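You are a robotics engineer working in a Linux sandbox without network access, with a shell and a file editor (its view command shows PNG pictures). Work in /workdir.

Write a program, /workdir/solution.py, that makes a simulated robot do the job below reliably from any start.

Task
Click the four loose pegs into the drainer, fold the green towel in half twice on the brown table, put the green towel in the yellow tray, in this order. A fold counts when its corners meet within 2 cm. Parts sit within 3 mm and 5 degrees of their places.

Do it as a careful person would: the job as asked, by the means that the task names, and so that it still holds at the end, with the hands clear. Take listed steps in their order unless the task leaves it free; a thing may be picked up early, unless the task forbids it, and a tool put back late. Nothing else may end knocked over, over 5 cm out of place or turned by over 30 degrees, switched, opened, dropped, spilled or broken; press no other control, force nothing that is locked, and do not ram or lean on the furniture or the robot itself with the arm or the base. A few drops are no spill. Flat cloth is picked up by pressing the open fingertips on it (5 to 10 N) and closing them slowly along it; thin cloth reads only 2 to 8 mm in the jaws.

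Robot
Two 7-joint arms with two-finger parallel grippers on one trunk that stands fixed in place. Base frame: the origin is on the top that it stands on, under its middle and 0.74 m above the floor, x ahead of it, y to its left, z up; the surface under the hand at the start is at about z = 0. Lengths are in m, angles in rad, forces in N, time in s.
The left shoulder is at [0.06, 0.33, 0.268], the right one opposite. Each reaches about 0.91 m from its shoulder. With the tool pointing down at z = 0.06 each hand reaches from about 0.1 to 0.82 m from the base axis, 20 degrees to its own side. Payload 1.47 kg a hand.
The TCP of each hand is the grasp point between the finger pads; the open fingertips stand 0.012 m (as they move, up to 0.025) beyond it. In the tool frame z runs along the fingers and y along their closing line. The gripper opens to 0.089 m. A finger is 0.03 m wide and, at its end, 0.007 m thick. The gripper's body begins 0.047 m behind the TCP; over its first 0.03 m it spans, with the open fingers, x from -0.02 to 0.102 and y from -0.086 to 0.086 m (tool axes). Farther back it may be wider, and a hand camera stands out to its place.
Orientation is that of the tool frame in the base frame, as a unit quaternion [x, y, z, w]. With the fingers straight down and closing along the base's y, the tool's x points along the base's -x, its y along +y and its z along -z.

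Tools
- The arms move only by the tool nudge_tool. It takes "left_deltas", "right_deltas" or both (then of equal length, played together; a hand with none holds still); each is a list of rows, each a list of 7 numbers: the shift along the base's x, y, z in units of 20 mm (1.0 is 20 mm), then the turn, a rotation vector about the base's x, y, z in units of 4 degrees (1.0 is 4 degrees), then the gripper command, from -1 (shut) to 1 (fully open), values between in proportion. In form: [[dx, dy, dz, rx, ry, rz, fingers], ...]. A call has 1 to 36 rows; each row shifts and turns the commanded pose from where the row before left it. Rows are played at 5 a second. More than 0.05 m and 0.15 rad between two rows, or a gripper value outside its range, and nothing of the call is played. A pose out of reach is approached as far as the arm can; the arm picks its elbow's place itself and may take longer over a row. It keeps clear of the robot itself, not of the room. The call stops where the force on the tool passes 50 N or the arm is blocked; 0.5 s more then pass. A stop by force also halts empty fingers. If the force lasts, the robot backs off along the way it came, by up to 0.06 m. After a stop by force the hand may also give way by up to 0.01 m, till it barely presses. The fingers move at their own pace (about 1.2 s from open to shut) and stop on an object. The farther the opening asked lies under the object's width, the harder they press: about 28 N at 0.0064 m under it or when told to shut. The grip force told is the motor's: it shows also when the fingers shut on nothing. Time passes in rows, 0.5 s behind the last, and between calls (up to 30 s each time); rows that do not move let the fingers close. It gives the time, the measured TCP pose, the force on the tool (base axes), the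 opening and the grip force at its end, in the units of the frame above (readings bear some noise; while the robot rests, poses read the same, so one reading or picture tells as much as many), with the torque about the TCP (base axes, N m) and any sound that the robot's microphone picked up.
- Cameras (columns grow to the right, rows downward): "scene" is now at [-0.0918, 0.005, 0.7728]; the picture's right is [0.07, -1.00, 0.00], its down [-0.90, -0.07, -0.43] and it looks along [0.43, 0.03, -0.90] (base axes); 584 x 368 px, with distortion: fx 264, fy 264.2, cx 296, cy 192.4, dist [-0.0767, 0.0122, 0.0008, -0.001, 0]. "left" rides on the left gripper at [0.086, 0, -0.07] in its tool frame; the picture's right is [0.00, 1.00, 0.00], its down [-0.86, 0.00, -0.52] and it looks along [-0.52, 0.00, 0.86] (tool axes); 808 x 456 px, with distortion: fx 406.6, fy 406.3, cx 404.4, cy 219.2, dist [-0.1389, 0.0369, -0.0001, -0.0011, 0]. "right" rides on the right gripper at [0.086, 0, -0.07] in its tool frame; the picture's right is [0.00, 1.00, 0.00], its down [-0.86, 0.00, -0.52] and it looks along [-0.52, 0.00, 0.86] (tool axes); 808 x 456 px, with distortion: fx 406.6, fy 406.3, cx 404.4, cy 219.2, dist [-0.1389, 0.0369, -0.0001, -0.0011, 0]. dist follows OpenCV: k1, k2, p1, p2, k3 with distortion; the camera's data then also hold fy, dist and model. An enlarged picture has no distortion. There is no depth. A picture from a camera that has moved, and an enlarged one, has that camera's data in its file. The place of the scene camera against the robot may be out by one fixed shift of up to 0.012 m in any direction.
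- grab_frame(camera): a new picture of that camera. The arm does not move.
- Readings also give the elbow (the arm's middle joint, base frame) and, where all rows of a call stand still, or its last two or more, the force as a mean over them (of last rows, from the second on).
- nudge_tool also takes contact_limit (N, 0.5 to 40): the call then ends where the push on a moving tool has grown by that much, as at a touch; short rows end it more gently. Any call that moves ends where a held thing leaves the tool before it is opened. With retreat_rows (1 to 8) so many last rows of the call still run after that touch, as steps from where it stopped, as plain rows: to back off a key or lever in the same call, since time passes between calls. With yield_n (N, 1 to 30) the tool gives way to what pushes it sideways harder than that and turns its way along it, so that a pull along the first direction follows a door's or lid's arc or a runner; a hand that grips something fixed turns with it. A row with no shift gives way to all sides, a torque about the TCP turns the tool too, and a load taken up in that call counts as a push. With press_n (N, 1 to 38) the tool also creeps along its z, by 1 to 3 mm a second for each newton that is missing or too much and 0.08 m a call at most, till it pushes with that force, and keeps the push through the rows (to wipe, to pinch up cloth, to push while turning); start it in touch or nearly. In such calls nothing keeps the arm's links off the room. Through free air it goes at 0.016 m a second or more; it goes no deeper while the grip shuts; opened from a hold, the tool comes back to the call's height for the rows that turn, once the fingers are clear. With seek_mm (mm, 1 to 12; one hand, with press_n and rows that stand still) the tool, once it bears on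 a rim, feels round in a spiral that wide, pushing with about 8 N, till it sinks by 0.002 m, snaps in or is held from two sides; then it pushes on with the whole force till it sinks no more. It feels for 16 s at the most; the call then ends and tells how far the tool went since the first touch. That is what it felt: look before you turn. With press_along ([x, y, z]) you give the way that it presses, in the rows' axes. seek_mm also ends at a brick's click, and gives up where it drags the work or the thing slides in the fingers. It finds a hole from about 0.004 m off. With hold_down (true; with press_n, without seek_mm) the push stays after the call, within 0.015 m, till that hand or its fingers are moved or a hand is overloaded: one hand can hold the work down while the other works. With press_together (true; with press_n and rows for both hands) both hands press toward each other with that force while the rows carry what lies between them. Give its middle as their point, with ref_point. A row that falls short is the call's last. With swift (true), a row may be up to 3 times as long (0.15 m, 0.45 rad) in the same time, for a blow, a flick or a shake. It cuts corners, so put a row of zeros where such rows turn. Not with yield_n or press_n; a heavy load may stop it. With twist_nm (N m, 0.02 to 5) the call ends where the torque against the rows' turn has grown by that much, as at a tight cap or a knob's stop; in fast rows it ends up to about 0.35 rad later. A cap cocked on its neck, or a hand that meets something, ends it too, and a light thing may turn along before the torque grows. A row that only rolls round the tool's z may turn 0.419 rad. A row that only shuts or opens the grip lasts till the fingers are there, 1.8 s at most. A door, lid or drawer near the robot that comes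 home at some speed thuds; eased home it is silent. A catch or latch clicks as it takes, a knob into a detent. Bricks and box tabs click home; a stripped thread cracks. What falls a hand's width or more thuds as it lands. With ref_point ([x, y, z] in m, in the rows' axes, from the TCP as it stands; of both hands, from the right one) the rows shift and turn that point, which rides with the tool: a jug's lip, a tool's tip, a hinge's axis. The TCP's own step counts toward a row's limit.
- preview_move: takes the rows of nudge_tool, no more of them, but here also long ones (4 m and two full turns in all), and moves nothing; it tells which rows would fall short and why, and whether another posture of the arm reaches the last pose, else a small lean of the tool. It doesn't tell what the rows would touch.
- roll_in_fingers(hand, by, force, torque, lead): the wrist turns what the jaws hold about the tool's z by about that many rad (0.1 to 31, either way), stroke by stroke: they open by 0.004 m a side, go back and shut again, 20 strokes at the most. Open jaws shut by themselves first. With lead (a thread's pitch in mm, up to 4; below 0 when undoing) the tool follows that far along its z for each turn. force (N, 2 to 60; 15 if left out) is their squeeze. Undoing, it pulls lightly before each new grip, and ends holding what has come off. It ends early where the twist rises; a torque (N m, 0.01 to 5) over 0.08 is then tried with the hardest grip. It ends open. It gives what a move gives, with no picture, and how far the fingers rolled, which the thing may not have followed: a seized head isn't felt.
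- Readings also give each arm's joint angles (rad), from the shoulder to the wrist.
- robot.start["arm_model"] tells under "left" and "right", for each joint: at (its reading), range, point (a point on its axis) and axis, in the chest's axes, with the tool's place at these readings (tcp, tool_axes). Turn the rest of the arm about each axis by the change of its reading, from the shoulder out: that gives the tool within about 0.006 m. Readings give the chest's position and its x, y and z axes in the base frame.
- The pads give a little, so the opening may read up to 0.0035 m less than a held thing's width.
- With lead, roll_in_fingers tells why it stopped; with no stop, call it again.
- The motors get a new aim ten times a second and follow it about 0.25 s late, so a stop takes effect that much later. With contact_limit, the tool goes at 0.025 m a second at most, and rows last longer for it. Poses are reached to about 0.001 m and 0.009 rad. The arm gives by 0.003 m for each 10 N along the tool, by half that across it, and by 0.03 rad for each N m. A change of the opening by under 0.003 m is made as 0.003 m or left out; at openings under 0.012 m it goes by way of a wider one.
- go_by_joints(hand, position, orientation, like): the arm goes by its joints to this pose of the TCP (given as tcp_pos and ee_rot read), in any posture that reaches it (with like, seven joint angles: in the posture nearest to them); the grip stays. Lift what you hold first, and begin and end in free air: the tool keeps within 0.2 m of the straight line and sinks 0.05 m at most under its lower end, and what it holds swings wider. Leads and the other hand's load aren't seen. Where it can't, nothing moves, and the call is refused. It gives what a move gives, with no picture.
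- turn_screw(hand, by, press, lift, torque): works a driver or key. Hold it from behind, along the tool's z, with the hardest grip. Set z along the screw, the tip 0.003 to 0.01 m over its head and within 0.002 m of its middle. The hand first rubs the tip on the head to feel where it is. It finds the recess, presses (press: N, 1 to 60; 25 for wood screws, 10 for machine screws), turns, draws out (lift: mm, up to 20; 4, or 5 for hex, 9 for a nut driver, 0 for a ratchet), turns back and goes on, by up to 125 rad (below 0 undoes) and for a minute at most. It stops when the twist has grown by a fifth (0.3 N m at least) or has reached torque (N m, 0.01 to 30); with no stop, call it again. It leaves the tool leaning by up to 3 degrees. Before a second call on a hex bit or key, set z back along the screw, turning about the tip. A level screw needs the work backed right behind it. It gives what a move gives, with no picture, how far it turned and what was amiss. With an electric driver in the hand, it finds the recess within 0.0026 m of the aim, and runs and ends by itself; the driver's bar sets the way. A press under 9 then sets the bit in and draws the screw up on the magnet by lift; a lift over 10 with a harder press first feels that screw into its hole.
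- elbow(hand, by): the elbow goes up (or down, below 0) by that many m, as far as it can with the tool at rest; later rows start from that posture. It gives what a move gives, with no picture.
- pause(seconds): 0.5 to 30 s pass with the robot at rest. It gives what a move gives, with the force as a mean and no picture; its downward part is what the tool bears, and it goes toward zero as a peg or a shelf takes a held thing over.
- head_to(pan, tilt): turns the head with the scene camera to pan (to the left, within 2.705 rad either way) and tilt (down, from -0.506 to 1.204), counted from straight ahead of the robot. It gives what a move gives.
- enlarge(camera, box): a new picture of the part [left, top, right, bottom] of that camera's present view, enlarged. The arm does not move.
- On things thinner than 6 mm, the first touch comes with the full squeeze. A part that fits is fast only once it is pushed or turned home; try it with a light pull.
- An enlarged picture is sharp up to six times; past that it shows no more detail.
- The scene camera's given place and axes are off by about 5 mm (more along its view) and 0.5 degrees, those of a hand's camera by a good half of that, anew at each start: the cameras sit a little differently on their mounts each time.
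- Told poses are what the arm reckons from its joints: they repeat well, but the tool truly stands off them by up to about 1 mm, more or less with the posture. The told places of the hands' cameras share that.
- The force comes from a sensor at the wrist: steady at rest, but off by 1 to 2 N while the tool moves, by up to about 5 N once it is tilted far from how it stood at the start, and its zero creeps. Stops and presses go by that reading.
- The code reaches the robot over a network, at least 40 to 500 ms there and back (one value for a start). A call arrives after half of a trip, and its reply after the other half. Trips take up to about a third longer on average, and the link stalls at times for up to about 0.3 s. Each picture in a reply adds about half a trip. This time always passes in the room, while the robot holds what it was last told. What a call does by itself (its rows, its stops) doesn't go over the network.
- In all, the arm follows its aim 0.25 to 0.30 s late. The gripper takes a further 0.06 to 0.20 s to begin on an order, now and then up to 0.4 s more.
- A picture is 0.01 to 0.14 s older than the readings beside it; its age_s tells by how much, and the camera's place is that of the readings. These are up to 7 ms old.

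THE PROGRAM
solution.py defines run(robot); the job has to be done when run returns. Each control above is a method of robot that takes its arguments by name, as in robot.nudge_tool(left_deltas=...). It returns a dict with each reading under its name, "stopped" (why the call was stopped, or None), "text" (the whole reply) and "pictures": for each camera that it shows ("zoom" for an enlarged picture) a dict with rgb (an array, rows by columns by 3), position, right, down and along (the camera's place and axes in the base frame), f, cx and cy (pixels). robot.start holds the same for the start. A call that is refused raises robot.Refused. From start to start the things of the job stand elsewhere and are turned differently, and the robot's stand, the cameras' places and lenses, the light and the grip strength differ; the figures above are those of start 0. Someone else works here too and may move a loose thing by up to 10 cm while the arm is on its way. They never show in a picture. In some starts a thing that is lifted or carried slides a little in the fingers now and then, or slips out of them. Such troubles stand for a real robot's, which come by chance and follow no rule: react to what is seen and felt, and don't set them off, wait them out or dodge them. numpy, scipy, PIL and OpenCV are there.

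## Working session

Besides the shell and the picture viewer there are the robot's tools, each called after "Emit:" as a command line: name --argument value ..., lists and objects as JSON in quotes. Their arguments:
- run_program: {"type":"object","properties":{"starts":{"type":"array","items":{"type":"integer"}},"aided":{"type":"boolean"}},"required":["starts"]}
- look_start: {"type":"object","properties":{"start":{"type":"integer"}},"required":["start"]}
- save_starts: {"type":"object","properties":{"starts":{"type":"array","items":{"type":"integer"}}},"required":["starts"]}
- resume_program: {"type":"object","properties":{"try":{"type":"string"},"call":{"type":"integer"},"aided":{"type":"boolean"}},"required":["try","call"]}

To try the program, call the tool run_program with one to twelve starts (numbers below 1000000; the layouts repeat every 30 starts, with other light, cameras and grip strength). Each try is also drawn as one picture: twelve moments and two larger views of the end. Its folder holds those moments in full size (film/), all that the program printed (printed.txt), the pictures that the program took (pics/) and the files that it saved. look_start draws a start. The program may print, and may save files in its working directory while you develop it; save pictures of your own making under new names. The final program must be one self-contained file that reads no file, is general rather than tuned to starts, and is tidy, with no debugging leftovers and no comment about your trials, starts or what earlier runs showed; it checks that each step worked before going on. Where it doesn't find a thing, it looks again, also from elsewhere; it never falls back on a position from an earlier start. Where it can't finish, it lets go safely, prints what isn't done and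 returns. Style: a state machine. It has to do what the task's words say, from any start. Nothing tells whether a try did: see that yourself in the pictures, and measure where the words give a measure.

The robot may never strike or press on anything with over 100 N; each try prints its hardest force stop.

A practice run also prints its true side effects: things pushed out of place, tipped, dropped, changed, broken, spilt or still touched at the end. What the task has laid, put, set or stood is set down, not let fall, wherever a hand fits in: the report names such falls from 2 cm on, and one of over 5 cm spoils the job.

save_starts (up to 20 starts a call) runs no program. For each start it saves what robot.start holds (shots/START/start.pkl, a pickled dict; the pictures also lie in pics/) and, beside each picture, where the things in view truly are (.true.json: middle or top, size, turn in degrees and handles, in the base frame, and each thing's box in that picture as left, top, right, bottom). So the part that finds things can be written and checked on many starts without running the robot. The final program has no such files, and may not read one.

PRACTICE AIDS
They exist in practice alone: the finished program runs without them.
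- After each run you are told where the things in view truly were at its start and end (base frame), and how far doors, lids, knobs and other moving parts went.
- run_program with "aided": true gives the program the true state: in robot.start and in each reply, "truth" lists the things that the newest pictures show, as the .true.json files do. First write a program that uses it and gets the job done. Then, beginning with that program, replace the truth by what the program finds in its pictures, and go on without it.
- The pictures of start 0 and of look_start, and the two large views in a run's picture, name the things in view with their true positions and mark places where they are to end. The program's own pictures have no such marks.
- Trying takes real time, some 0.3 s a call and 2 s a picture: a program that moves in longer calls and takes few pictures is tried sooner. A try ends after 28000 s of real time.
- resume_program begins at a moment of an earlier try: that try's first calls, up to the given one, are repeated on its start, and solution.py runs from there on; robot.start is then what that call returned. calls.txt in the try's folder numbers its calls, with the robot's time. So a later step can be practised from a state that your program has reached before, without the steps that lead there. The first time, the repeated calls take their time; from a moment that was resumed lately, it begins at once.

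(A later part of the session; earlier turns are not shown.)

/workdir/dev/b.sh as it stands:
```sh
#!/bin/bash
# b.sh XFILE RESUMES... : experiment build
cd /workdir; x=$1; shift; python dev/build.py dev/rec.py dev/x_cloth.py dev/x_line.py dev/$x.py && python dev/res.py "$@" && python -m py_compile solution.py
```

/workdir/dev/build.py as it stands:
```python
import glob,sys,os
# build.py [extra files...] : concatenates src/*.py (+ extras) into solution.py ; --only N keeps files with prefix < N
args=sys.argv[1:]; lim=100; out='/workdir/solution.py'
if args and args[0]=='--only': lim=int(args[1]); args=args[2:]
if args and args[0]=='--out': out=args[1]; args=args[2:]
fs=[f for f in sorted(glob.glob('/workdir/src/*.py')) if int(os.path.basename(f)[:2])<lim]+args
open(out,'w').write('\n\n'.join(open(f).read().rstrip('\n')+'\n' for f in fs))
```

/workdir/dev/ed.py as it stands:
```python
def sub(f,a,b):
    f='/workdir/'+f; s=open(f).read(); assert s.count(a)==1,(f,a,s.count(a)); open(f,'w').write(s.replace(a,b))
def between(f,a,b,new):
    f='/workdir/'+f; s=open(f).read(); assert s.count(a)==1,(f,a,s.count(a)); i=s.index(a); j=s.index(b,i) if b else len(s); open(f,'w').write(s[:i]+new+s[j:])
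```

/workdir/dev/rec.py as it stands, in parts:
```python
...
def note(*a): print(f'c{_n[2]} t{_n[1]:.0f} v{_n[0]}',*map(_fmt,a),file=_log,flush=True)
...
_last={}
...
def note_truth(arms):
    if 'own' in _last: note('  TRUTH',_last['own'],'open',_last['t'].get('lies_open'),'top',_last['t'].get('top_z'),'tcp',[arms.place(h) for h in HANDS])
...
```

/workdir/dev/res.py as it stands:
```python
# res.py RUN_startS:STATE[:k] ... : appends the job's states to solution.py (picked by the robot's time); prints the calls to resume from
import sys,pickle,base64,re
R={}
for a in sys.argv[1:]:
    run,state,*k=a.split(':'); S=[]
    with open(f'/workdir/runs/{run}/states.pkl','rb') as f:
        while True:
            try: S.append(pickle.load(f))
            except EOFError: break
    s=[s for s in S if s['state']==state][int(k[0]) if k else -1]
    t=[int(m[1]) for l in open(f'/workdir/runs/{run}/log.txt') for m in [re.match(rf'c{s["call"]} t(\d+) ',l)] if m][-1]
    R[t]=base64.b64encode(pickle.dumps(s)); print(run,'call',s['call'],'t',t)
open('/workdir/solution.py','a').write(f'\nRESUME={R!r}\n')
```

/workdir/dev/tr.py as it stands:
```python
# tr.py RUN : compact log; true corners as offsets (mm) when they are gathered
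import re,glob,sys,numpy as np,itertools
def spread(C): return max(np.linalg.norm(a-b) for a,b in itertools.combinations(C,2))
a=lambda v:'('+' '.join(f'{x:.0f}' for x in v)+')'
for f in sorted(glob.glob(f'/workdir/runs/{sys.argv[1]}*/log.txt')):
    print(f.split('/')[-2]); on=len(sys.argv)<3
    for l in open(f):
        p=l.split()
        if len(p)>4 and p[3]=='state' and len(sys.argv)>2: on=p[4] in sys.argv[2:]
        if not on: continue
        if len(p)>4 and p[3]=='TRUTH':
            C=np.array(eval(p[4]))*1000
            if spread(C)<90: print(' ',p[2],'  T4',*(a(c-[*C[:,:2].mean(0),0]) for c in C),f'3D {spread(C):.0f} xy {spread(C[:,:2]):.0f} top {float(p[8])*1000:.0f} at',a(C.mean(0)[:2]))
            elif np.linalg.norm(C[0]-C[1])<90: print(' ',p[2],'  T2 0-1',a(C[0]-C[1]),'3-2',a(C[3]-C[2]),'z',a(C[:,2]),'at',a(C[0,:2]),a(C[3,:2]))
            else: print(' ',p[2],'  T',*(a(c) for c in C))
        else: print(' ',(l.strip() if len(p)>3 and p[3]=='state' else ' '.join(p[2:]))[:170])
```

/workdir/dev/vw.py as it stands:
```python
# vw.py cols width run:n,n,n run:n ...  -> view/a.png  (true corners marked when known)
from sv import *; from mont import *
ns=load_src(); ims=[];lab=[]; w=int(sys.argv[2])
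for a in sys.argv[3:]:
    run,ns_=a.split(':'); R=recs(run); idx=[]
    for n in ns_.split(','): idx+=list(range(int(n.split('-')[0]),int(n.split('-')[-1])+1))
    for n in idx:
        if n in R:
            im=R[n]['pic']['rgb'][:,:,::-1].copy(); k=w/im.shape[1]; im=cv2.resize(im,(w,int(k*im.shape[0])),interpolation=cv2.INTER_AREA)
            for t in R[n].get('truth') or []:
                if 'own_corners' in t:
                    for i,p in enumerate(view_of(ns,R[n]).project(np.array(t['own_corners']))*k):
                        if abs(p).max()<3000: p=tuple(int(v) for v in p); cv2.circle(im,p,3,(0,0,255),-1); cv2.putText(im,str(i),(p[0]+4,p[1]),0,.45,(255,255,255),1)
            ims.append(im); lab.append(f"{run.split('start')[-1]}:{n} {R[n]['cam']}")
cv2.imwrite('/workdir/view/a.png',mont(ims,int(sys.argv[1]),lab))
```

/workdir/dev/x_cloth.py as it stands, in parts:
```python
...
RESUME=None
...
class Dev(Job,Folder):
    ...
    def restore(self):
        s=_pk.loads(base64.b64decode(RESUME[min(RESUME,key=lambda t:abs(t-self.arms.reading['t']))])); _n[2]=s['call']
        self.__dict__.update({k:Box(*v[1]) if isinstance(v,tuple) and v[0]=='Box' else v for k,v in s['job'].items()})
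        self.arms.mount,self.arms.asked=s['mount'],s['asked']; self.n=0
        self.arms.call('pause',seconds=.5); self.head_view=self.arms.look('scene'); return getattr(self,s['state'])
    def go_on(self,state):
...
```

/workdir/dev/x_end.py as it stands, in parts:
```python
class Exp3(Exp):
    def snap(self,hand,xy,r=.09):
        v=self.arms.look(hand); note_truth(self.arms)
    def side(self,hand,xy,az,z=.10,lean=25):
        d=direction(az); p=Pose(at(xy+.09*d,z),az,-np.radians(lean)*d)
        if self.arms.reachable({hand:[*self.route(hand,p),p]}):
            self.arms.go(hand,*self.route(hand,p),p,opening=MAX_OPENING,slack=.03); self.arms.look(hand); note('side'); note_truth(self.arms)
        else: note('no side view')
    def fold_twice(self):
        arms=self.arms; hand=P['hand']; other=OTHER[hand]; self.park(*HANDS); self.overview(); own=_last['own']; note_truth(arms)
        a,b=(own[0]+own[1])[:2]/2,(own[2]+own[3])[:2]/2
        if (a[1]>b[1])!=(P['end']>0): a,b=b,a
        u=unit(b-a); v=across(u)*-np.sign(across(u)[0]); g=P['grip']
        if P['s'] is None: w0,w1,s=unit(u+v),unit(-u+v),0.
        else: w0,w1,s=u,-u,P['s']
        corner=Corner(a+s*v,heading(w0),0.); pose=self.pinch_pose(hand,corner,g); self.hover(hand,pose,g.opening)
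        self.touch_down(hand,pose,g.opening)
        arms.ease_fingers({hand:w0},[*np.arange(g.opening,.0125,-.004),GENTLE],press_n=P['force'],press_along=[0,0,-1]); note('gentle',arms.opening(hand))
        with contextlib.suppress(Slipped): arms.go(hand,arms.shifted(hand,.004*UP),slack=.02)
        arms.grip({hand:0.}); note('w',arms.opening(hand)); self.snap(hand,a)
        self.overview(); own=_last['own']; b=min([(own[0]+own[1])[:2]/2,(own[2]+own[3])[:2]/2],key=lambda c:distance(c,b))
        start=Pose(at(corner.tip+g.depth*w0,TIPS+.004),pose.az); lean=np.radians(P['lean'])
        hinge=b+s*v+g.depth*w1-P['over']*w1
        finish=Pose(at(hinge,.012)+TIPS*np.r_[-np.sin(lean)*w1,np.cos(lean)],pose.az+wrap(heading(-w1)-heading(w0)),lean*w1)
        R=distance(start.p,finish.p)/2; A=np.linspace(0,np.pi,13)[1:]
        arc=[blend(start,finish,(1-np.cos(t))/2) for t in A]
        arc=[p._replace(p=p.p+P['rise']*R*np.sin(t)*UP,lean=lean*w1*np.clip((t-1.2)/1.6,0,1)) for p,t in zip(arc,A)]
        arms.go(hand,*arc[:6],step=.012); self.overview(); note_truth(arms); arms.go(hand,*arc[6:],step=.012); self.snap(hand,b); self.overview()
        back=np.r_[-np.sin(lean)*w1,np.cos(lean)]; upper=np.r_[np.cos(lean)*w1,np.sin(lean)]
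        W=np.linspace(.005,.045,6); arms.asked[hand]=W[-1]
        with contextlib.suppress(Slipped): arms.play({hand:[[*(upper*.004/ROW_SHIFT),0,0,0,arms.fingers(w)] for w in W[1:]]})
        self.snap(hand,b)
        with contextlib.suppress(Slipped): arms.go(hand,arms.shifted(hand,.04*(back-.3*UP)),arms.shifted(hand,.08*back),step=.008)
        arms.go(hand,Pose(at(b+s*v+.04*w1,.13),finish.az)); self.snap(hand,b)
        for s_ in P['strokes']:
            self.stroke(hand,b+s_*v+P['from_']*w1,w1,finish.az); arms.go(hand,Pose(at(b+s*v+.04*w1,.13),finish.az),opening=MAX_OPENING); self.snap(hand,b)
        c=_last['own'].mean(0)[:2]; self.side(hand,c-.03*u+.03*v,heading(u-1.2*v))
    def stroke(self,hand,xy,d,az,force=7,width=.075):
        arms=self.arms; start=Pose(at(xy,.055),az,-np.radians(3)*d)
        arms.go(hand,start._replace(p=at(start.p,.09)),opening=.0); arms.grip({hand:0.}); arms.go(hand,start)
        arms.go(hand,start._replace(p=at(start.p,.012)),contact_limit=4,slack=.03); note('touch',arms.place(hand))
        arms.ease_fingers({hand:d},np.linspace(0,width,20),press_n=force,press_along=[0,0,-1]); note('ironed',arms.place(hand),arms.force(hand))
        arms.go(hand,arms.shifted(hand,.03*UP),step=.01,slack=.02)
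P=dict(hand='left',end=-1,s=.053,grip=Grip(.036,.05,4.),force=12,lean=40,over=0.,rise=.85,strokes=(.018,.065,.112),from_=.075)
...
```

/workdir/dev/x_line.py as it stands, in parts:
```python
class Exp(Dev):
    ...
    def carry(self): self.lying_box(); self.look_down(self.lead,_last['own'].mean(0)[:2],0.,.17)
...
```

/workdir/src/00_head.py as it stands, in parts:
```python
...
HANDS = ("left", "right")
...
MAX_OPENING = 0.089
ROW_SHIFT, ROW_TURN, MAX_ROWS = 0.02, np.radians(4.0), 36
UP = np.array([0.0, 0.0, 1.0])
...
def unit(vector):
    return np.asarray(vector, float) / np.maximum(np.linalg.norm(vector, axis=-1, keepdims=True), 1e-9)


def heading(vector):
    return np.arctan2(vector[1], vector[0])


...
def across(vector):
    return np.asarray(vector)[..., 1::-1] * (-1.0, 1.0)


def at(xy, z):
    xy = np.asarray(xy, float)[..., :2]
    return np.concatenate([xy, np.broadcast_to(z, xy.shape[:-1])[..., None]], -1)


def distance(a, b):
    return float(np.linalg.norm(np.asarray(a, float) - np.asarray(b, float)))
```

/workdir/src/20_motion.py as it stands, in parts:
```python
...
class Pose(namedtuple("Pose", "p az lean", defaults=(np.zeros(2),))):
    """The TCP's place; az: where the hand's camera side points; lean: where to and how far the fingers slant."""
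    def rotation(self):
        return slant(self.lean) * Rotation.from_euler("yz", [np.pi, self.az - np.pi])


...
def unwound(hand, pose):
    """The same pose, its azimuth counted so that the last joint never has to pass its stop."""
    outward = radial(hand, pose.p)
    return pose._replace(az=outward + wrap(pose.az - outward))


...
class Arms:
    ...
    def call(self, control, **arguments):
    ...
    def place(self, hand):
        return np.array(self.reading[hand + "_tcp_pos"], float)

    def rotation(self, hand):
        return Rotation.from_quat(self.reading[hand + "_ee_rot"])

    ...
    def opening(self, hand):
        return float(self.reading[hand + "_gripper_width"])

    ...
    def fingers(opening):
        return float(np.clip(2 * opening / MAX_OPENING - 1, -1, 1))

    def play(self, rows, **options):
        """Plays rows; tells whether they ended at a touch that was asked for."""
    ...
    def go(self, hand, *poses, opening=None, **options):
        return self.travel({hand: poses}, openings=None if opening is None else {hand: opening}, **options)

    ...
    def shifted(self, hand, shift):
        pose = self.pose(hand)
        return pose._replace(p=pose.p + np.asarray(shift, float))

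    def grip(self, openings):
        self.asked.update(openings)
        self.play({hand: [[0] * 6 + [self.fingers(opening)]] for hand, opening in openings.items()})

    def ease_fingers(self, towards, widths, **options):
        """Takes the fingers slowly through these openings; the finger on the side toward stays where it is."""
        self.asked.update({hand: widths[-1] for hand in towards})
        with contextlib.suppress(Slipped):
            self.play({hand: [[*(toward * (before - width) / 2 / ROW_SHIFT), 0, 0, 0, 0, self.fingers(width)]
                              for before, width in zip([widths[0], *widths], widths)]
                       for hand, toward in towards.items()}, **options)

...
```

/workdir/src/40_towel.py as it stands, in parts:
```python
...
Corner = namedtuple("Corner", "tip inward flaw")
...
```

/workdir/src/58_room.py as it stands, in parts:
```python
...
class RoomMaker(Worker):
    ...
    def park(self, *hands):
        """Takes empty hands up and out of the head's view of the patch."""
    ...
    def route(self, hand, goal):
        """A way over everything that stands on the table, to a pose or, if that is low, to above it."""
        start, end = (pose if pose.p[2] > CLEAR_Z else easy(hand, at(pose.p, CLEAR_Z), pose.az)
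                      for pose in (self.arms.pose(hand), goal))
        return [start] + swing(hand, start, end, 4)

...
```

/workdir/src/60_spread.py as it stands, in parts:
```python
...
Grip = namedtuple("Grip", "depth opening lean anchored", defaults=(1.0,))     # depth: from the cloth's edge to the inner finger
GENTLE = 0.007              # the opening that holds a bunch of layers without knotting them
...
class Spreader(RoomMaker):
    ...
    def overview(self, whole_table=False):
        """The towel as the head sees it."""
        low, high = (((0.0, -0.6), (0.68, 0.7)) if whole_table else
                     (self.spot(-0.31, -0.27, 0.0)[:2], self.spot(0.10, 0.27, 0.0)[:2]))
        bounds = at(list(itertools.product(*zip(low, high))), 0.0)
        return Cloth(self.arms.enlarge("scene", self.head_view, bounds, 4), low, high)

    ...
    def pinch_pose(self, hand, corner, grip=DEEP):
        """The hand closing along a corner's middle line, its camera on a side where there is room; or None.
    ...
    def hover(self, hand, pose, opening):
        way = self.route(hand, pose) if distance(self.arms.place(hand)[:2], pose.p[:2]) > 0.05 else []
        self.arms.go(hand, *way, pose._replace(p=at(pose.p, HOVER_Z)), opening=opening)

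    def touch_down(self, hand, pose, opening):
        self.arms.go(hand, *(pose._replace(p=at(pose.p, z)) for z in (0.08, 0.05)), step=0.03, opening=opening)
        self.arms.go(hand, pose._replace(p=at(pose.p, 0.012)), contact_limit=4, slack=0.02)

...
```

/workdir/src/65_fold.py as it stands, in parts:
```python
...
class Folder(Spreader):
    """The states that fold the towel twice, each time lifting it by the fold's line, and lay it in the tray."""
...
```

```bash
cd /workdir; python dev/tr.py 040; cd dev; python vw.py 3 520 040_start145:8-13
```

```text
040_start145
  c259 t441 v1 state fold_twice 9
  v2   T2 0-1 (-5 -3 -2) 3-2 (-5 -4 -1) z (1 3 2 1) at (413 -187) (415 187)
  v2 gentle 0.0079
  v2 w 0.0053
  v3   T2 0-1 (-3 7 -3) 3-2 (-5 -3 -1) z (2 5 2 1) at (411 -160) (416 186)
  v5   T2 0-1 (-4 7 -4) 3-2 (-6 -3 -1) z (139 143 2 1) at (411 0) (415 186)
  v6   T4 (-4 -24 16) (2 -22 23) (3 25 3) (-1 21 1) 3D 51 xy 49 top 57 at (415 165)
  v8   T4 (-2 -24 27) (-1 -24 33) (4 26 2) (-1 22 1) 3D 60 xy 51 top 46 at (415 164)
  v9   T4 (-2 2 14) (2 6 18) (2 -2 3) (-3 -6 1) 3D 22 xy 14 top 22 at (418 192)
  v9 touch [0.4009,0.1119,0.0291]
  v9 ironed [0.4009,0.1498,0.0207] [-0.7,-2.,5.]
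  v10   T4 (-2 5 19) (2 7 17) (2 -4 2) (-3 -7 1) 3D 22 xy 15 top 22 at (418 197)
  v10 touch [0.3542,0.1124,0.0279]
  v10 ironed [0.354,0.1498,0.0205] [-0.3,-2.,4.7]
  v11   T4 (-1 5 19) (3 7 17) (2 -4 2) (-3 -8 1) 3D 23 xy 16 top 21 at (419 199)
  v11 touch [0.3067,0.113,0.0278]
  v11 ironed [0.307,0.1505,0.0206] [-1.,-1.2,4.5]
  v12   T4 (-1 5 18) (3 7 17) (1 -5 2) (-3 -8 1) 3D 23 xy 16 top 19 at (420 200)
  v13 side
  v13   T4 (-1 5 18) (3 7 17) (1 -5 2) (-3 -8 1) 3D 23 xy 16 top 19 at (420 200)
```

View /workdir/view/a.png

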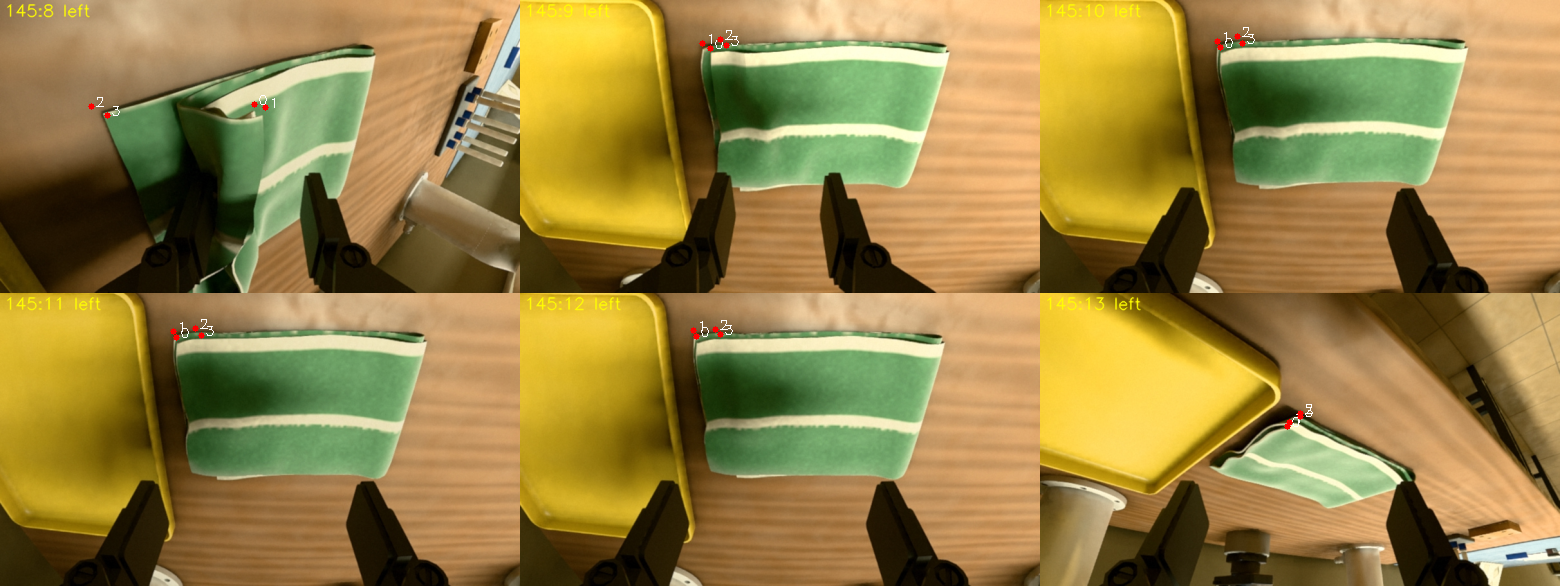

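```bash
cd /workdir
python - <<'E'
import sys; sys.path.insert(0,'dev')
from ed import *
sub('dev/x_end.py',"at(hinge,.012)","at(hinge,P['z'])")
sub('dev/x_end.py',"arms.go(hand,arms.shifted(hand,.04*(back-.3*UP)),arms.shifted(hand,.08*back),step=.008)","arms.go(hand,arms.shifted(hand,at(-.03*w1,0.)),arms.shifted(hand,at(-.06*w1,.01)),arms.shifted(hand,at(-.07*w1,.05)),step=.008)")
sub('dev/x_end.py',"self.side(hand,c-.03*u+.03*v,heading(u-1.2*v))","self.side(hand,c-.03*u+.03*v,heading(u-1.2*v)); return self.carry\n    def carry(self): return Folder.carry(self)")
between('dev/x_end.py',"P=dict","def run","P=dict(hand='left',end=-1,s=.053,grip=Grip(.036,.05,4.),force=12,lean=50,over=-.009,rise=.85,strokes=(),z=.026)\n")
E
dev/b.sh x_end 032_start145:fold_twice
```

```text
032_start145 call 257 t 440
```

Emit:
resume_program --try "032_start145" --call 257 --aided true

```text
start 145: the program ran to its end; ended at 530 s after 46 calls; force stops 0; side effects: none; picture: runs/041_start145/film.png
truly, at the start (base frame, m): drainer peg middle [0.409, -0.459, 0.061], turned 93.0 degrees; drainer peg middle [0.359, -0.461, 0.061], turned 93.0 degrees; drainer peg middle [0.407, -0.409, 0.061], turned 93.0 degrees; drainer peg middle [0.357, -0.411, 0.061], turned 93.0 degrees; green towel middle [0.281, -0.208, 0.022], its own corners [[0.377, -0.173, 0.001], [0.276, -0.16, 0.001], [0.162, -0.212, 0.001], [0.24, -0.176, 0.03]], 17% lying open; brown table top [0.165, -0.17, 0.0], turned -90.0 degrees; yellow tray top [0.226, 0.142, 0.004], turned -94.0 degrees; peg block middle [0.383, -0.435, 0.01], turned 93.0 degrees; glassware drainer middle [0.225, -0.455, 0.064], turned 90.0 degrees; yellow tray middle [0.226, 0.142, 0.011], turned 86.0 degrees
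truly, at the end (base frame, m): drainer peg middle [0.225, -0.484, 0.073], turned 59.0 degrees; drainer peg middle [0.281, -0.426, 0.073], turned 92.0 degrees; drainer peg middle [0.281, -0.484, 0.073], turned 71.0 degrees; drainer peg middle [0.224, -0.426, 0.073], turned 77.0 degrees; green towel middle [0.352, 0.27, 0.016], its own corners [[0.406, 0.23, 0.008], [0.404, 0.231, 0.008], [0.24, 0.405, 0.005], [0.292, 0.379, 0.005]], 37% lying open; brown table top [0.165, -0.17, 0.0], turned -90.0 degrees; yellow tray top [0.333, 0.338, 0.004], turned -94.0 degrees; yellow tray middle [0.333, 0.338, 0.011], turned 86.0 degrees; peg block middle [0.383, -0.434, 0.01], turned 93.0 degrees; glassware drainer middle [0.225, -0.455, 0.064], turned 90.0 degrees
```

```bash
cd /workdir; python dev/tr.py 041; cd dev; python vw.py 3 520 041_start145:6,8-10,15-22
```

```text
041_start145
  c259 t441 v1 state fold_twice 7
  v2   T2 0-1 (-5 -3 -2) 3-2 (-5 -4 -1) z (1 3 2 1) at (413 -187) (415 187)
  v2 gentle 0.0079
  v2 w 0.0053
  v3   T2 0-1 (-4 7 -2) 3-2 (-6 -3 -1) z (1 3 2 1) at (411 -160) (415 186)
  v5   T2 0-1 (-5 1 -1) 3-2 (-6 -3 -1) z (143 144 2 1) at (409 -10) (415 186)
  v6   T4 (-3 -24 27) (1 -26 31) (4 27 3) (-1 24 1) 3D 60 xy 53 top 65 at (416 162)
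  v8   T4 (-1 -41 8) (6 -37 11) (1 41 2) (-5 38 1) 3D 82 xy 82 top 25 at (420 148)
  v9   T4 (-1 -41 8) (6 -37 11) (1 41 2) (-5 38 1) 3D 82 xy 82 top 25 at (420 148)
  v10 side
  v10   T4 (-1 -41 8) (6 -37 11) (1 41 2) (-5 38 1) 3D 82 xy 82 top 25 at (420 148)
  c283 t484 v10 state carry 94
  v12   T4 (-1 -41 8) (6 -37 11) (1 41 2) (-5 38 1) 3D 82 xy 82 top 25 at (420 148)
  v12 box ([0.3651,0.1054] 1.583 [0.178,0.1576]) 0.02567
  v13 pinched left (0.036 0.05 6 1) (0.0258 0.004 7.6 0.0073) [0.3639,0.1555,0.0285] w 0.0033
  v14   T2 0-1 (-6 -5 0) 3-2 (-39 36 -36) z (13 13 247 211) at (396 107) (376 111)
  v15   T2 0-1 (2 -1 0) 3-2 (53 -22 0) z (8 8 5 5) at (406 230) (294 374)
  v16   T2 0-1 (2 -1 0) 3-2 (52 -26 0) z (8 8 5 5) at (406 230) (292 379)
  c303 t529 v16 state tidy_up 209
```

View /workdir/view/a.png

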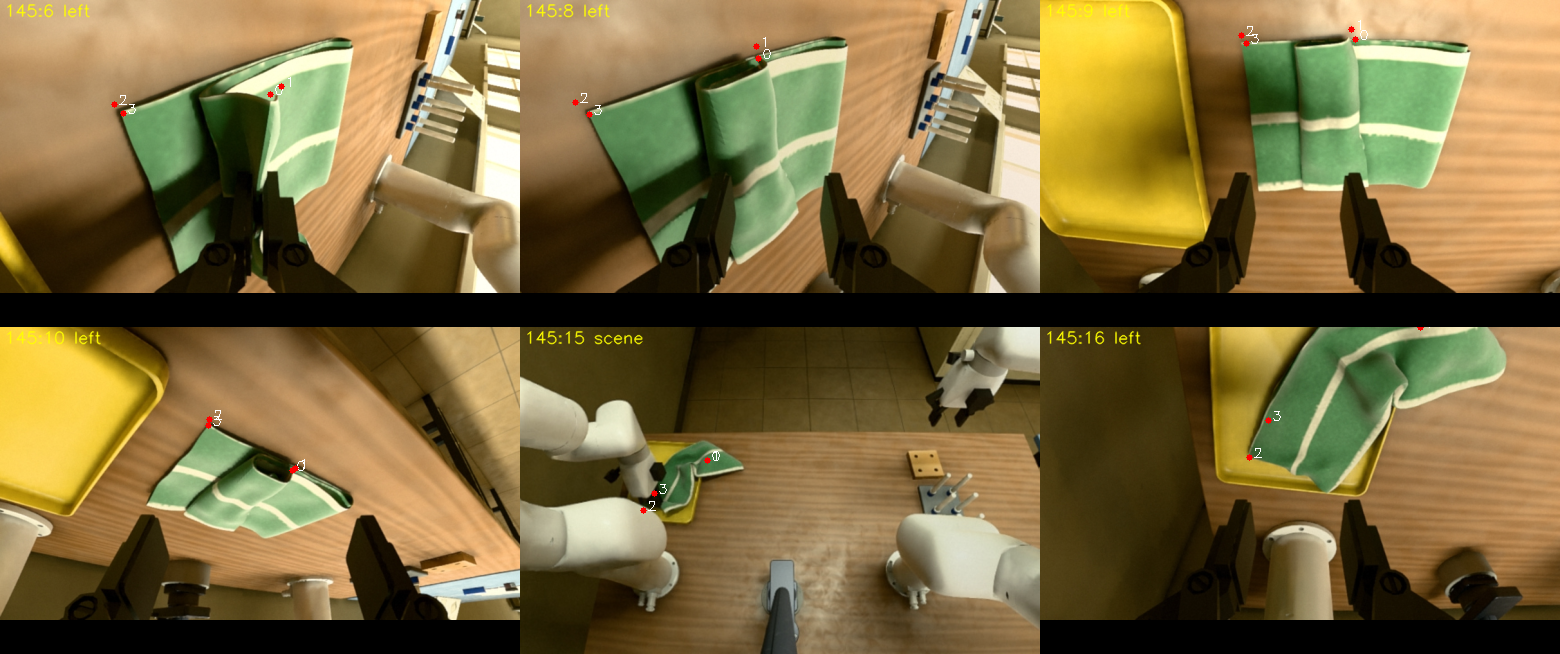

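```bash
cd /workdir; cat > dev/x_hem.py <<'E'
exec_=None
class Exp4(Exp3):
    def carry(self):
        arms=self.arms; hand='left'; self.park(*HANDS); self.overview(); own=_last['own']; b=(own[2]+own[3])[:2]/2; w1=np.array([0,-1.]); v=np.array([-1.,0])
        for s_,f,width in STROKES:
            arms.go(hand,*self.route(hand,Pose(at(b+.05*v+.04*w1,.13),0.)))if arms.place(hand)[2]>.2 else None
            self.stroke(hand,b+s_*v+f*w1,w1,0.,width=width); arms.go(hand,Pose(at(b+.05*v+.04*w1,.13),0.),opening=MAX_OPENING); self.snap(hand,b)
        self.side(hand,b+.03*w1+.03*v,heading(-w1-1.2*v))
STROKES=[(.05,.10,.087),(.05,.08,.08),(.018,.08,.08)]
def run(robot):
    j=Exp4(robot); j.go_on(j.restore() if RESUME else j.begin)
E
python dev/build.py dev/rec.py dev/x_cloth.py dev/x_line.py dev/x_end.py dev/x_hem.py && python dev/res.py 041_start145:carry
```

```text
041_start145 call 283 t 484
```

Emit:
resume_program --try "041_start145" --call 283 --aided true

```text
start 145: the program ran to its end; ended at 536 s after 32 calls; force stops 0; side effects: none; picture: runs/042_start145/film.png
truly, at the start (base frame, m): drainer peg middle [0.409, -0.459, 0.061], turned 93.0 degrees; drainer peg middle [0.359, -0.461, 0.061], turned 93.0 degrees; drainer peg middle [0.407, -0.409, 0.061], turned 93.0 degrees; drainer peg middle [0.357, -0.411, 0.061], turned 93.0 degrees; green towel middle [0.281, -0.208, 0.022], its own corners [[0.377, -0.173, 0.001], [0.276, -0.16, 0.001], [0.162, -0.212, 0.001], [0.24, -0.176, 0.03]], 17% lying open; brown table top [0.165, -0.17, 0.0], turned -90.0 degrees; yellow tray top [0.226, 0.142, 0.004], turned -94.0 degrees; peg block middle [0.383, -0.435, 0.01], turned 93.0 degrees; glassware drainer middle [0.225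, -0.455, 0.064], turned 90.0 degrees; yellow tray middle [0.226, 0.142, 0.011], turned 86.0 degrees
truly, at the end (base frame, m): drainer peg middle [0.225, -0.484, 0.073], turned 59.0 degrees; drainer peg middle [0.281, -0.426, 0.073], turned 92.0 degrees; drainer peg middle [0.281, -0.484, 0.073], turned 71.0 degrees; drainer peg middle [0.224, -0.426, 0.073], turned 77.0 degrees; green towel middle [0.356, 0.138, 0.005], its own corners [[0.407, 0.23, 0.02], [0.407, 0.231, 0.019], [0.419, 0.22, 0.003], [0.414, 0.217, 0.001]], 26% lying open; brown table top [0.165, -0.17, 0.0], turned -90.0 degrees; yellow tray top [0.333, 0.338, 0.004], turned -94.0 degrees; yellow tray middle [0.333, 0.338, 0.011], turned 86.0 degrees; peg block middle [0.383, -0.434, 0.01], turned 93.0 degrees; glassware drainer middle [0.225, -0.455, 0.064], turned 90.0 degrees
```

```bash
cd /workdir; python dev/tr.py 042; cd dev; python vw.py 2 600 042_start145:3-6
```

```text
042_start145
  c285 t486 v1 state carry 102
  v2 touch [0.3682,0.0874,0.0278]
  v2 ironed [0.368,0.1309,0.017] [-1.1,-1.3,4.]
  v3   T4 (-7 2 18) (-3 6 20) (8 -2 5) (3 -6 1) 3D 23 xy 16 top 28 at (411 198)
  v3 touch [0.3686,0.1074,0.0277]
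  v3 ironed [0.3689,0.1479,0.018] [-0.5,-2.,3.4]
  v4   T4 (-5 7 18) (-5 8 17) (7 -5 3) (2 -9 1) 3D 24 xy 18 top 27 at (412 223)
  v4 touch [0.4001,0.1077,0.029]
  v4 ironed [0.4014,0.1464,0.0204] [-0.8,-1.7,4.]
  v5   T4 (-5 6 20) (-5 6 19) (7 -4 3) (2 -8 1) 3D 24 xy 16 top 27 at (412 224)
  v6 side
  v6   T4 (-5 6 20) (-5 6 19) (7 -4 3) (2 -8 1) 3D 24 xy 16 top 27 at (412 224)
```

View /workdir/view/a.png

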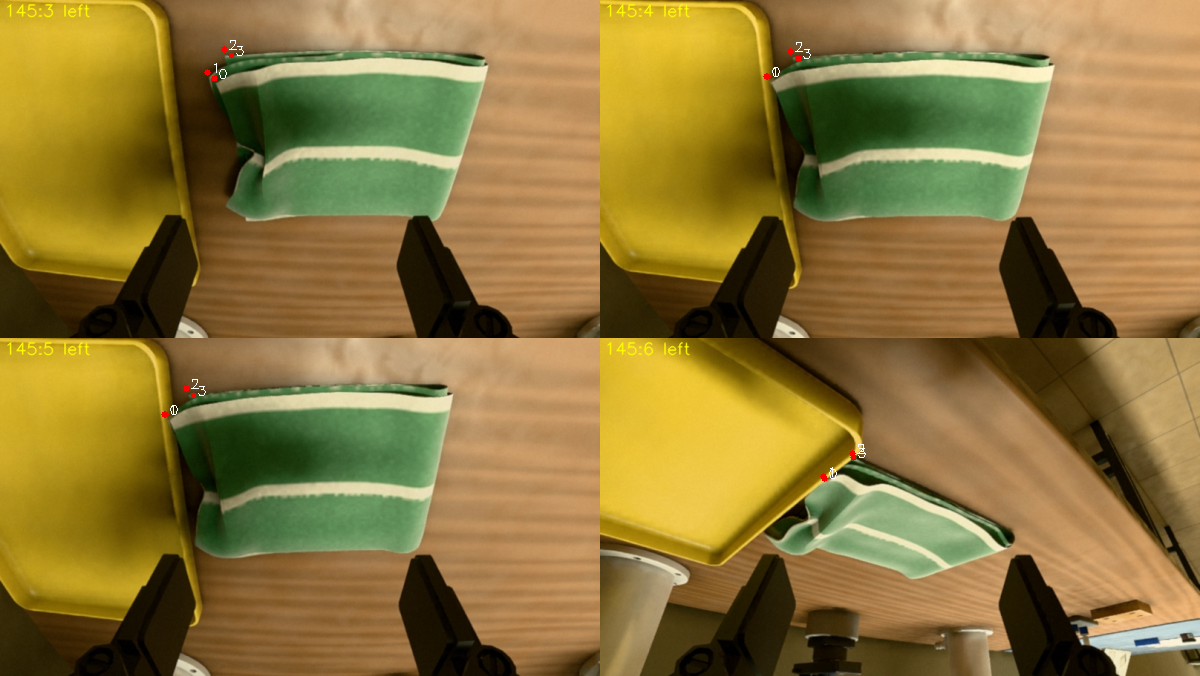

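```bash
cd /workdir
cat > dev/x_re.py <<'E'
def reach_out(w): return np.interp(w,(0,.045,.089),(.025,.0215,.012))
class Exp5(Exp3):
    def jaw(self,xy,z,az,lean,d,w):
        """pose that has the tip of the lower (outer) finger's pad at that place"""
        lean=np.radians(lean); back=np.r_[-np.sin(lean)*d,np.cos(lean)]; upper=np.r_[np.cos(lean)*d,np.sin(lean)]
        return Pose(at(xy,z)+reach_out(w)*back+w/2*upper,az,lean*d)
    def steer(self,hand,steps):
        arms=self.arms; poses=[arms.pose(hand)]+[unwound(hand,p) for p,_ in steps]; turns=[arms.rotation(hand)]+[p.rotation() for p in poses[1:]]
        arms.asked[hand]=steps[-1][1]
        with contextlib.suppress(Slipped):
            arms.play({hand:[[*((b.p-a.p)/ROW_SHIFT),*((s*r.inv()).as_rotvec()/ROW_TURN),arms.fingers(w)] for a,b,r,s,(_,w) in zip(poses,poses[1:],turns,turns[1:],steps)]})
    def fold_twice(self):
        arms=self.arms; hand=P['hand']; self.park(*HANDS); self.overview(); own=_last['own']; note_truth(arms)
        a,b=(own[0]+own[1])[:2]/2,(own[2]+own[3])[:2]/2
        if (a[1]>b[1])!=(P['end']>0): a,b=b,a
        u=unit(b-a); v=across(u)*-np.sign(across(u)[0]); g=P['grip']; s=P['s']; a=a+s*v; b=b+s*v; d=-u
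        pose=self.pinch_pose(hand,Corner(a,heading(u),0.),g); az=pose.az; self.hover(hand,pose,g.opening); self.touch_down(hand,pose,g.opening)
        arms.ease_fingers({hand:u},[*np.arange(g.opening,.0125,-.004),GENTLE],press_n=P['force'],press_along=[0,0,-1]); note('gentle',arms.opening(hand))
        with contextlib.suppress(Slipped): arms.go(hand,arms.shifted(hand,.004*UP),slack=.02)
        arms.grip({hand:0.}); note('w',arms.opening(hand))
        def arc(p0,p1,angles,leans,z):
            R=distance(p0,p1)/2
            return [self.jaw(p0+(p1-p0)*(1-np.cos(t))/2,z+P['rise']*R*np.sin(t),az,l,d,.003) for t,l in zip(angles,leans)]
        A=np.linspace(0,np.pi,13)[1:]; p0,p1=a+g.depth*u,b+P['short']*d; z=P['z']; L=P['lean']
        arms.go(hand,*arc(p0,p1,A,np.interp(A,(1.2,2.8),(0,L)),z),step=.012); self.snap(hand,b)
        q=p1-P['slide']*d
        self.steer(hand,[(self.jaw(p1+(q-p1)*k,z,az,L,d,w),w) for k,w in zip(np.linspace(0,1,13),np.linspace(.008,.05,13))]); self.snap(hand,b)
        self.steer(hand,[(self.jaw(q,z,az,l,d,.05),.05) for l in np.linspace(L,P['up'],7)]); self.snap(hand,b)
        self.steer(hand,[(self.jaw(q,z,az,P['up'],d,w),w) for w in np.linspace(.05,.007,11)]); arms.grip({hand:0.}); note('w2',arms.opening(hand)); self.snap(hand,b)
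        p0=a+b-q; B=np.linspace(np.pi,P['top'],6)[1:]
        arms.go(hand,*arc(p0,q,B,np.interp(B,(P['top'],np.pi),(P['bend'],P['up'])),z),step=.012); self.snap(hand,b)
        B=np.linspace(P['top'],np.pi,6)[1:]
        arms.go(hand,*arc(p0,q,B,np.interp(B,(P['top'],np.pi),(P['bend'],50)),z+.003),step=.012); self.snap(hand,b)
        self.steer(hand,[(self.jaw(q-k*d,z+.003+.2*k,az,50,d,w),w) for k,w in zip([0,0,0,0,.004,.01,.016,.022,.03,.04],[.008,.014,.02,.024,.026,.026,.026,.026,.026,.026])])
        arms.go(hand,arms.shifted(hand,.05*UP)); arms.go(hand,Pose(at(b+.04*d,.13),az),opening=MAX_OPENING); self.snap(hand,b)
        c=_last['own'].mean(0)[:2]; self.side(hand,c-.03*u+.03*v,heading(u-1.2*v))
P=dict(hand='left',end=-1,s=.053,grip=Grip(.036,.05,4.),force=12,lean=45,short=.044,rise=.85,z=.013,slide=.028,up=18,top=1.75,bend=62)
def run(robot):
    j=Exp5(robot); j.go_on(j.restore() if RESUME else j.begin)
E
sed -i 's/dev\/x_line.py dev\/\$x.py/dev\/x_line.py dev\/x_end.py dev\/$x.py/' dev/b.sh; dev/b.sh x_re 032_start145:fold_twice
```

```text
032_start145 call 257 t 440
```

Emit:
resume_program --try "032_start145" --call 257 --aided true

```text
start 145: the program ran to its end; ended at 507 s after 32 calls; force stops 0; side effects: none; picture: runs/043_start145/film.png
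truly, at the start (base frame, m): drainer peg middle [0.409, -0.459, 0.061], turned 93.0 degrees; drainer peg middle [0.359, -0.461, 0.061], turned 93.0 degrees; drainer peg middle [0.407, -0.409, 0.061], turned 93.0 degrees; drainer peg middle [0.357, -0.411, 0.061], turned 93.0 degrees; green towel middle [0.281, -0.208, 0.022], its own corners [[0.377, -0.173, 0.001], [0.276, -0.16, 0.001], [0.162, -0.212, 0.001], [0.24, -0.176, 0.03]], 17% lying open; brown table top [0.165, -0.17, 0.0], turned -90.0 degrees; yellow tray top [0.226, 0.142, 0.004], turned -94.0 degrees; peg block middle [0.383, -0.435, 0.01], turned 93.0 degrees; glassware drainer middle [0.225, -0.455, 0.064], turned 90.0 degrees; yellow tray middle [0.226, 0.142, 0.011], turned 86.0 degrees
truly, at the end (base frame, m): drainer peg middle [0.225, -0.484, 0.073], turned 59.0 degrees; drainer peg middle [0.281, -0.426, 0.073], turned 92.0 degrees; drainer peg middle [0.281, -0.484, 0.073], turned 71.0 degrees; drainer peg middle [0.224, -0.426, 0.073], turned 77.0 degrees; green towel middle [0.355, 0.096, 0.004], its own corners [[0.416, 0.176, 0.021], [0.418, 0.18, 0.019], [0.421, 0.188, 0.003], [0.416, 0.185, 0.001]], 27% lying open; brown table top [0.165, -0.17, 0.0], turned -90.0 degrees; yellow tray top [0.332, 0.339, 0.004], turned -94.0 degrees; yellow tray middle [0.332, 0.339, 0.011], turned 86.0 degrees; peg block middle [0.383, -0.434, 0.01], turned 93.0 degrees; glassware drainer middle [0.225, -0.455, 0.064], turned 90.0 degrees
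```

```bash
cd /workdir; python dev/tr.py 043; cd dev; python vw.py 3 520 043_start145:3-11
```

```text
043_start145
  c259 t441 v1 state fold_twice 5
  v2   T2 0-1 (-5 -3 -2) 3-2 (-5 -4 -1) z (1 3 2 1) at (413 -187) (415 187)
  v2 gentle 0.0073
  v2 w 0.0073
  v3   T4 (-4 -23 9) (-0 -26 15) (5 26 2) (-0 23 1) 3D 54 xy 52 top 53 at (416 161)
  v4   T4 (-4 -13 23) (0 -5 23) (4 11 2) (-1 8 1) 3D 33 xy 25 top 24 at (417 176)
  v5   T4 (-4 -15 23) (0 -5 23) (4 11 3) (-1 8 1) 3D 34 xy 27 top 24 at (417 176)
  v5 w2 0.0023
  v6   T4 (-5 -18 23) (1 -4 23) (5 12 2) (-0 10 1) 3D 39 xy 33 top 24 at (416 174)
  v7   T2 0-1 (9 -18 29) 3-2 (-5 -3 -1) z (168 139 2 1) at (414 33) (416 184)
  v8   T4 (-3 -12 29) (0 -1 18) (3 8 2) (-1 5 1) 3D 34 xy 21 top 29 at (417 180)
  v9   T4 (-2 -6 21) (0 -2 19) (3 6 3) (-2 3 1) 3D 22 xy 13 top 23 at (418 182)
  v10 side
  v10   T4 (-2 -6 21) (0 -2 19) (3 6 3) (-2 3 1) 3D 22 xy 13 top 23 at (418 182)
```

View /workdir/view/a.png

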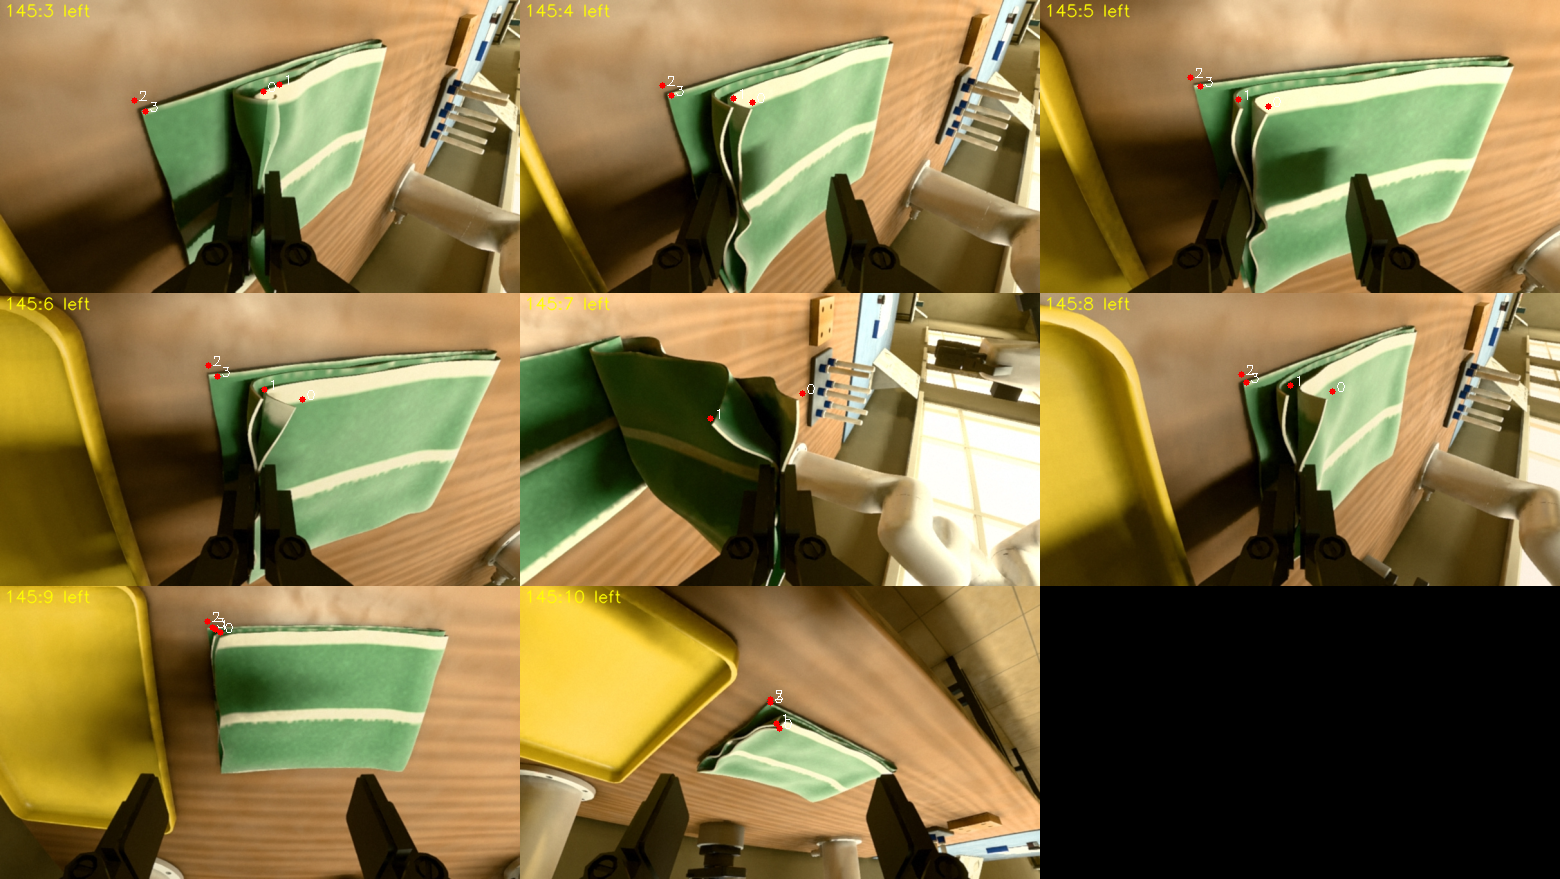

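```bash
cd /workdir
python - <<'E'
import sys; sys.path.insert(0,'dev')
from ed import *
between('dev/x_re.py',"        arms.go(hand,*arc(p0,p1,A,","def run","""        arms.go(hand,*arc(p0,p1,A,np.interp(A,(1.2,2.8),(0,L)),z),step=P['step'],slack=.02); note('laid')
        q=p1-P['slide']*d
        self.steer(hand,[(self.jaw(p1+(q-p1)*k,z,az,L,d,w),w) for k,w in zip(np.linspace(0,1,8),np.linspace(.01,.045,8))]); note('open'); self.snap(hand,b)
        self.steer(hand,[(self.jaw(q-k*d,z+k,az,L,d,.045),.045) for k in (.006,.012,.02,.03)])
        arms.go(hand,arms.shifted(hand,.05*UP)); arms.go(hand,Pose(at(b+.04*d,.13),az),opening=MAX_OPENING); self.snap(hand,b)
        arms.call('pause',seconds=10); self.snap(hand,b)
        c=_last['own'].mean(0)[:2]; self.side(hand,c-.03*u+.03*v,heading(u-1.2*v))
P=dict(hand='left',end=-1,s=.079,grip=Grip(.036,.05,4.),force=12,lean=45,short=.040,rise=.85,z=.013,slide=.028,step=.04)
""")
E
dev/b.sh x_re 032_start145:fold_twice
```

```text
032_start145 call 257 t 440
```

Emit:
resume_program --try "032_start145" --call 257 --aided true

```text
start 145: the program ran to its end; ended at 486 s after 22 calls; force stops 0; side effects: none; picture: runs/044_start145/film.png
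truly, at the start (base frame, m): drainer peg middle [0.409, -0.459, 0.061], turned 93.0 degrees; drainer peg middle [0.359, -0.461, 0.061], turned 93.0 degrees; drainer peg middle [0.407, -0.409, 0.061], turned 93.0 degrees; drainer peg middle [0.357, -0.411, 0.061], turned 93.0 degrees; green towel middle [0.281, -0.208, 0.022], its own corners [[0.377, -0.173, 0.001], [0.276, -0.16, 0.001], [0.162, -0.212, 0.001], [0.24, -0.176, 0.03]], 17% lying open; brown table top [0.165, -0.17, 0.0], turned -90.0 degrees; yellow tray top [0.226, 0.142, 0.004], turned -94.0 degrees; peg block middle [0.383, -0.435, 0.01], turned 93.0 degrees; glassware drainer middle [0.225, -0.455, 0.064], turned 90.0 degrees; yellow tray middle [0.226, 0.142, 0.011], turned 86.0 degrees
truly, at the end (base frame, m): drainer peg middle [0.225, -0.484, 0.073], turned 59.0 degrees; drainer peg middle [0.281, -0.426, 0.073], turned 92.0 degrees; drainer peg middle [0.281, -0.484, 0.073], turned 71.0 degrees; drainer peg middle [0.224, -0.426, 0.073], turned 77.0 degrees; green towel middle [0.354, 0.095, 0.004], its own corners [[0.41, 0.174, 0.02], [0.416, 0.178, 0.02], [0.421, 0.188, 0.003], [0.416, 0.185, 0.001]], 27% lying open; brown table top [0.165, -0.17, 0.0], turned -90.0 degrees; yellow tray top [0.333, 0.343, 0.004], turned -94.0 degrees; yellow tray middle [0.333, 0.343, 0.011], turned 86.0 degrees; peg block middle [0.383, -0.434, 0.01], turned 93.0 degrees; glassware drainer middle [0.225, -0.455, 0.064], turned 90.0 degrees
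```

```bash
cd /workdir; python dev/tr.py 044; grep -E "gentle|laid|open$" runs/044*/log.txt; cd dev; python vw.py 2 600 044_start145:3-6
```

```text
044_start145
  c259 t441 v1 state fold_twice 9
  v2   T2 0-1 (-5 -3 -2) 3-2 (-5 -4 -1) z (1 3 2 1) at (413 -187) (415 187)
  v2 gentle 0.0116
  v2 w 0.0106
  v2 laid
  v2 open
  v3   T4 (-6 -8 21) (0 -4 21) (5 7 2) (0 4 1) 3D 27 xy 19 top 24 at (416 181)
  v4   T4 (-6 -7 20) (0 -3 20) (5 7 3) (0 4 1) 3D 25 xy 18 top 23 at (416 181)
  v5   T4 (-6 -7 20) (0 -3 20) (5 7 3) (0 4 1) 3D 25 xy 18 top 23 at (416 181)
  v6 side
  v6   T4 (-6 -7 20) (0 -3 20) (5 7 3) (0 4 1) 3D 25 xy 18 top 23 at (416 181)
c265 t457 v2 gentle 0.0116
c268 t463 v2 laid
c269 t466 v2 open
```

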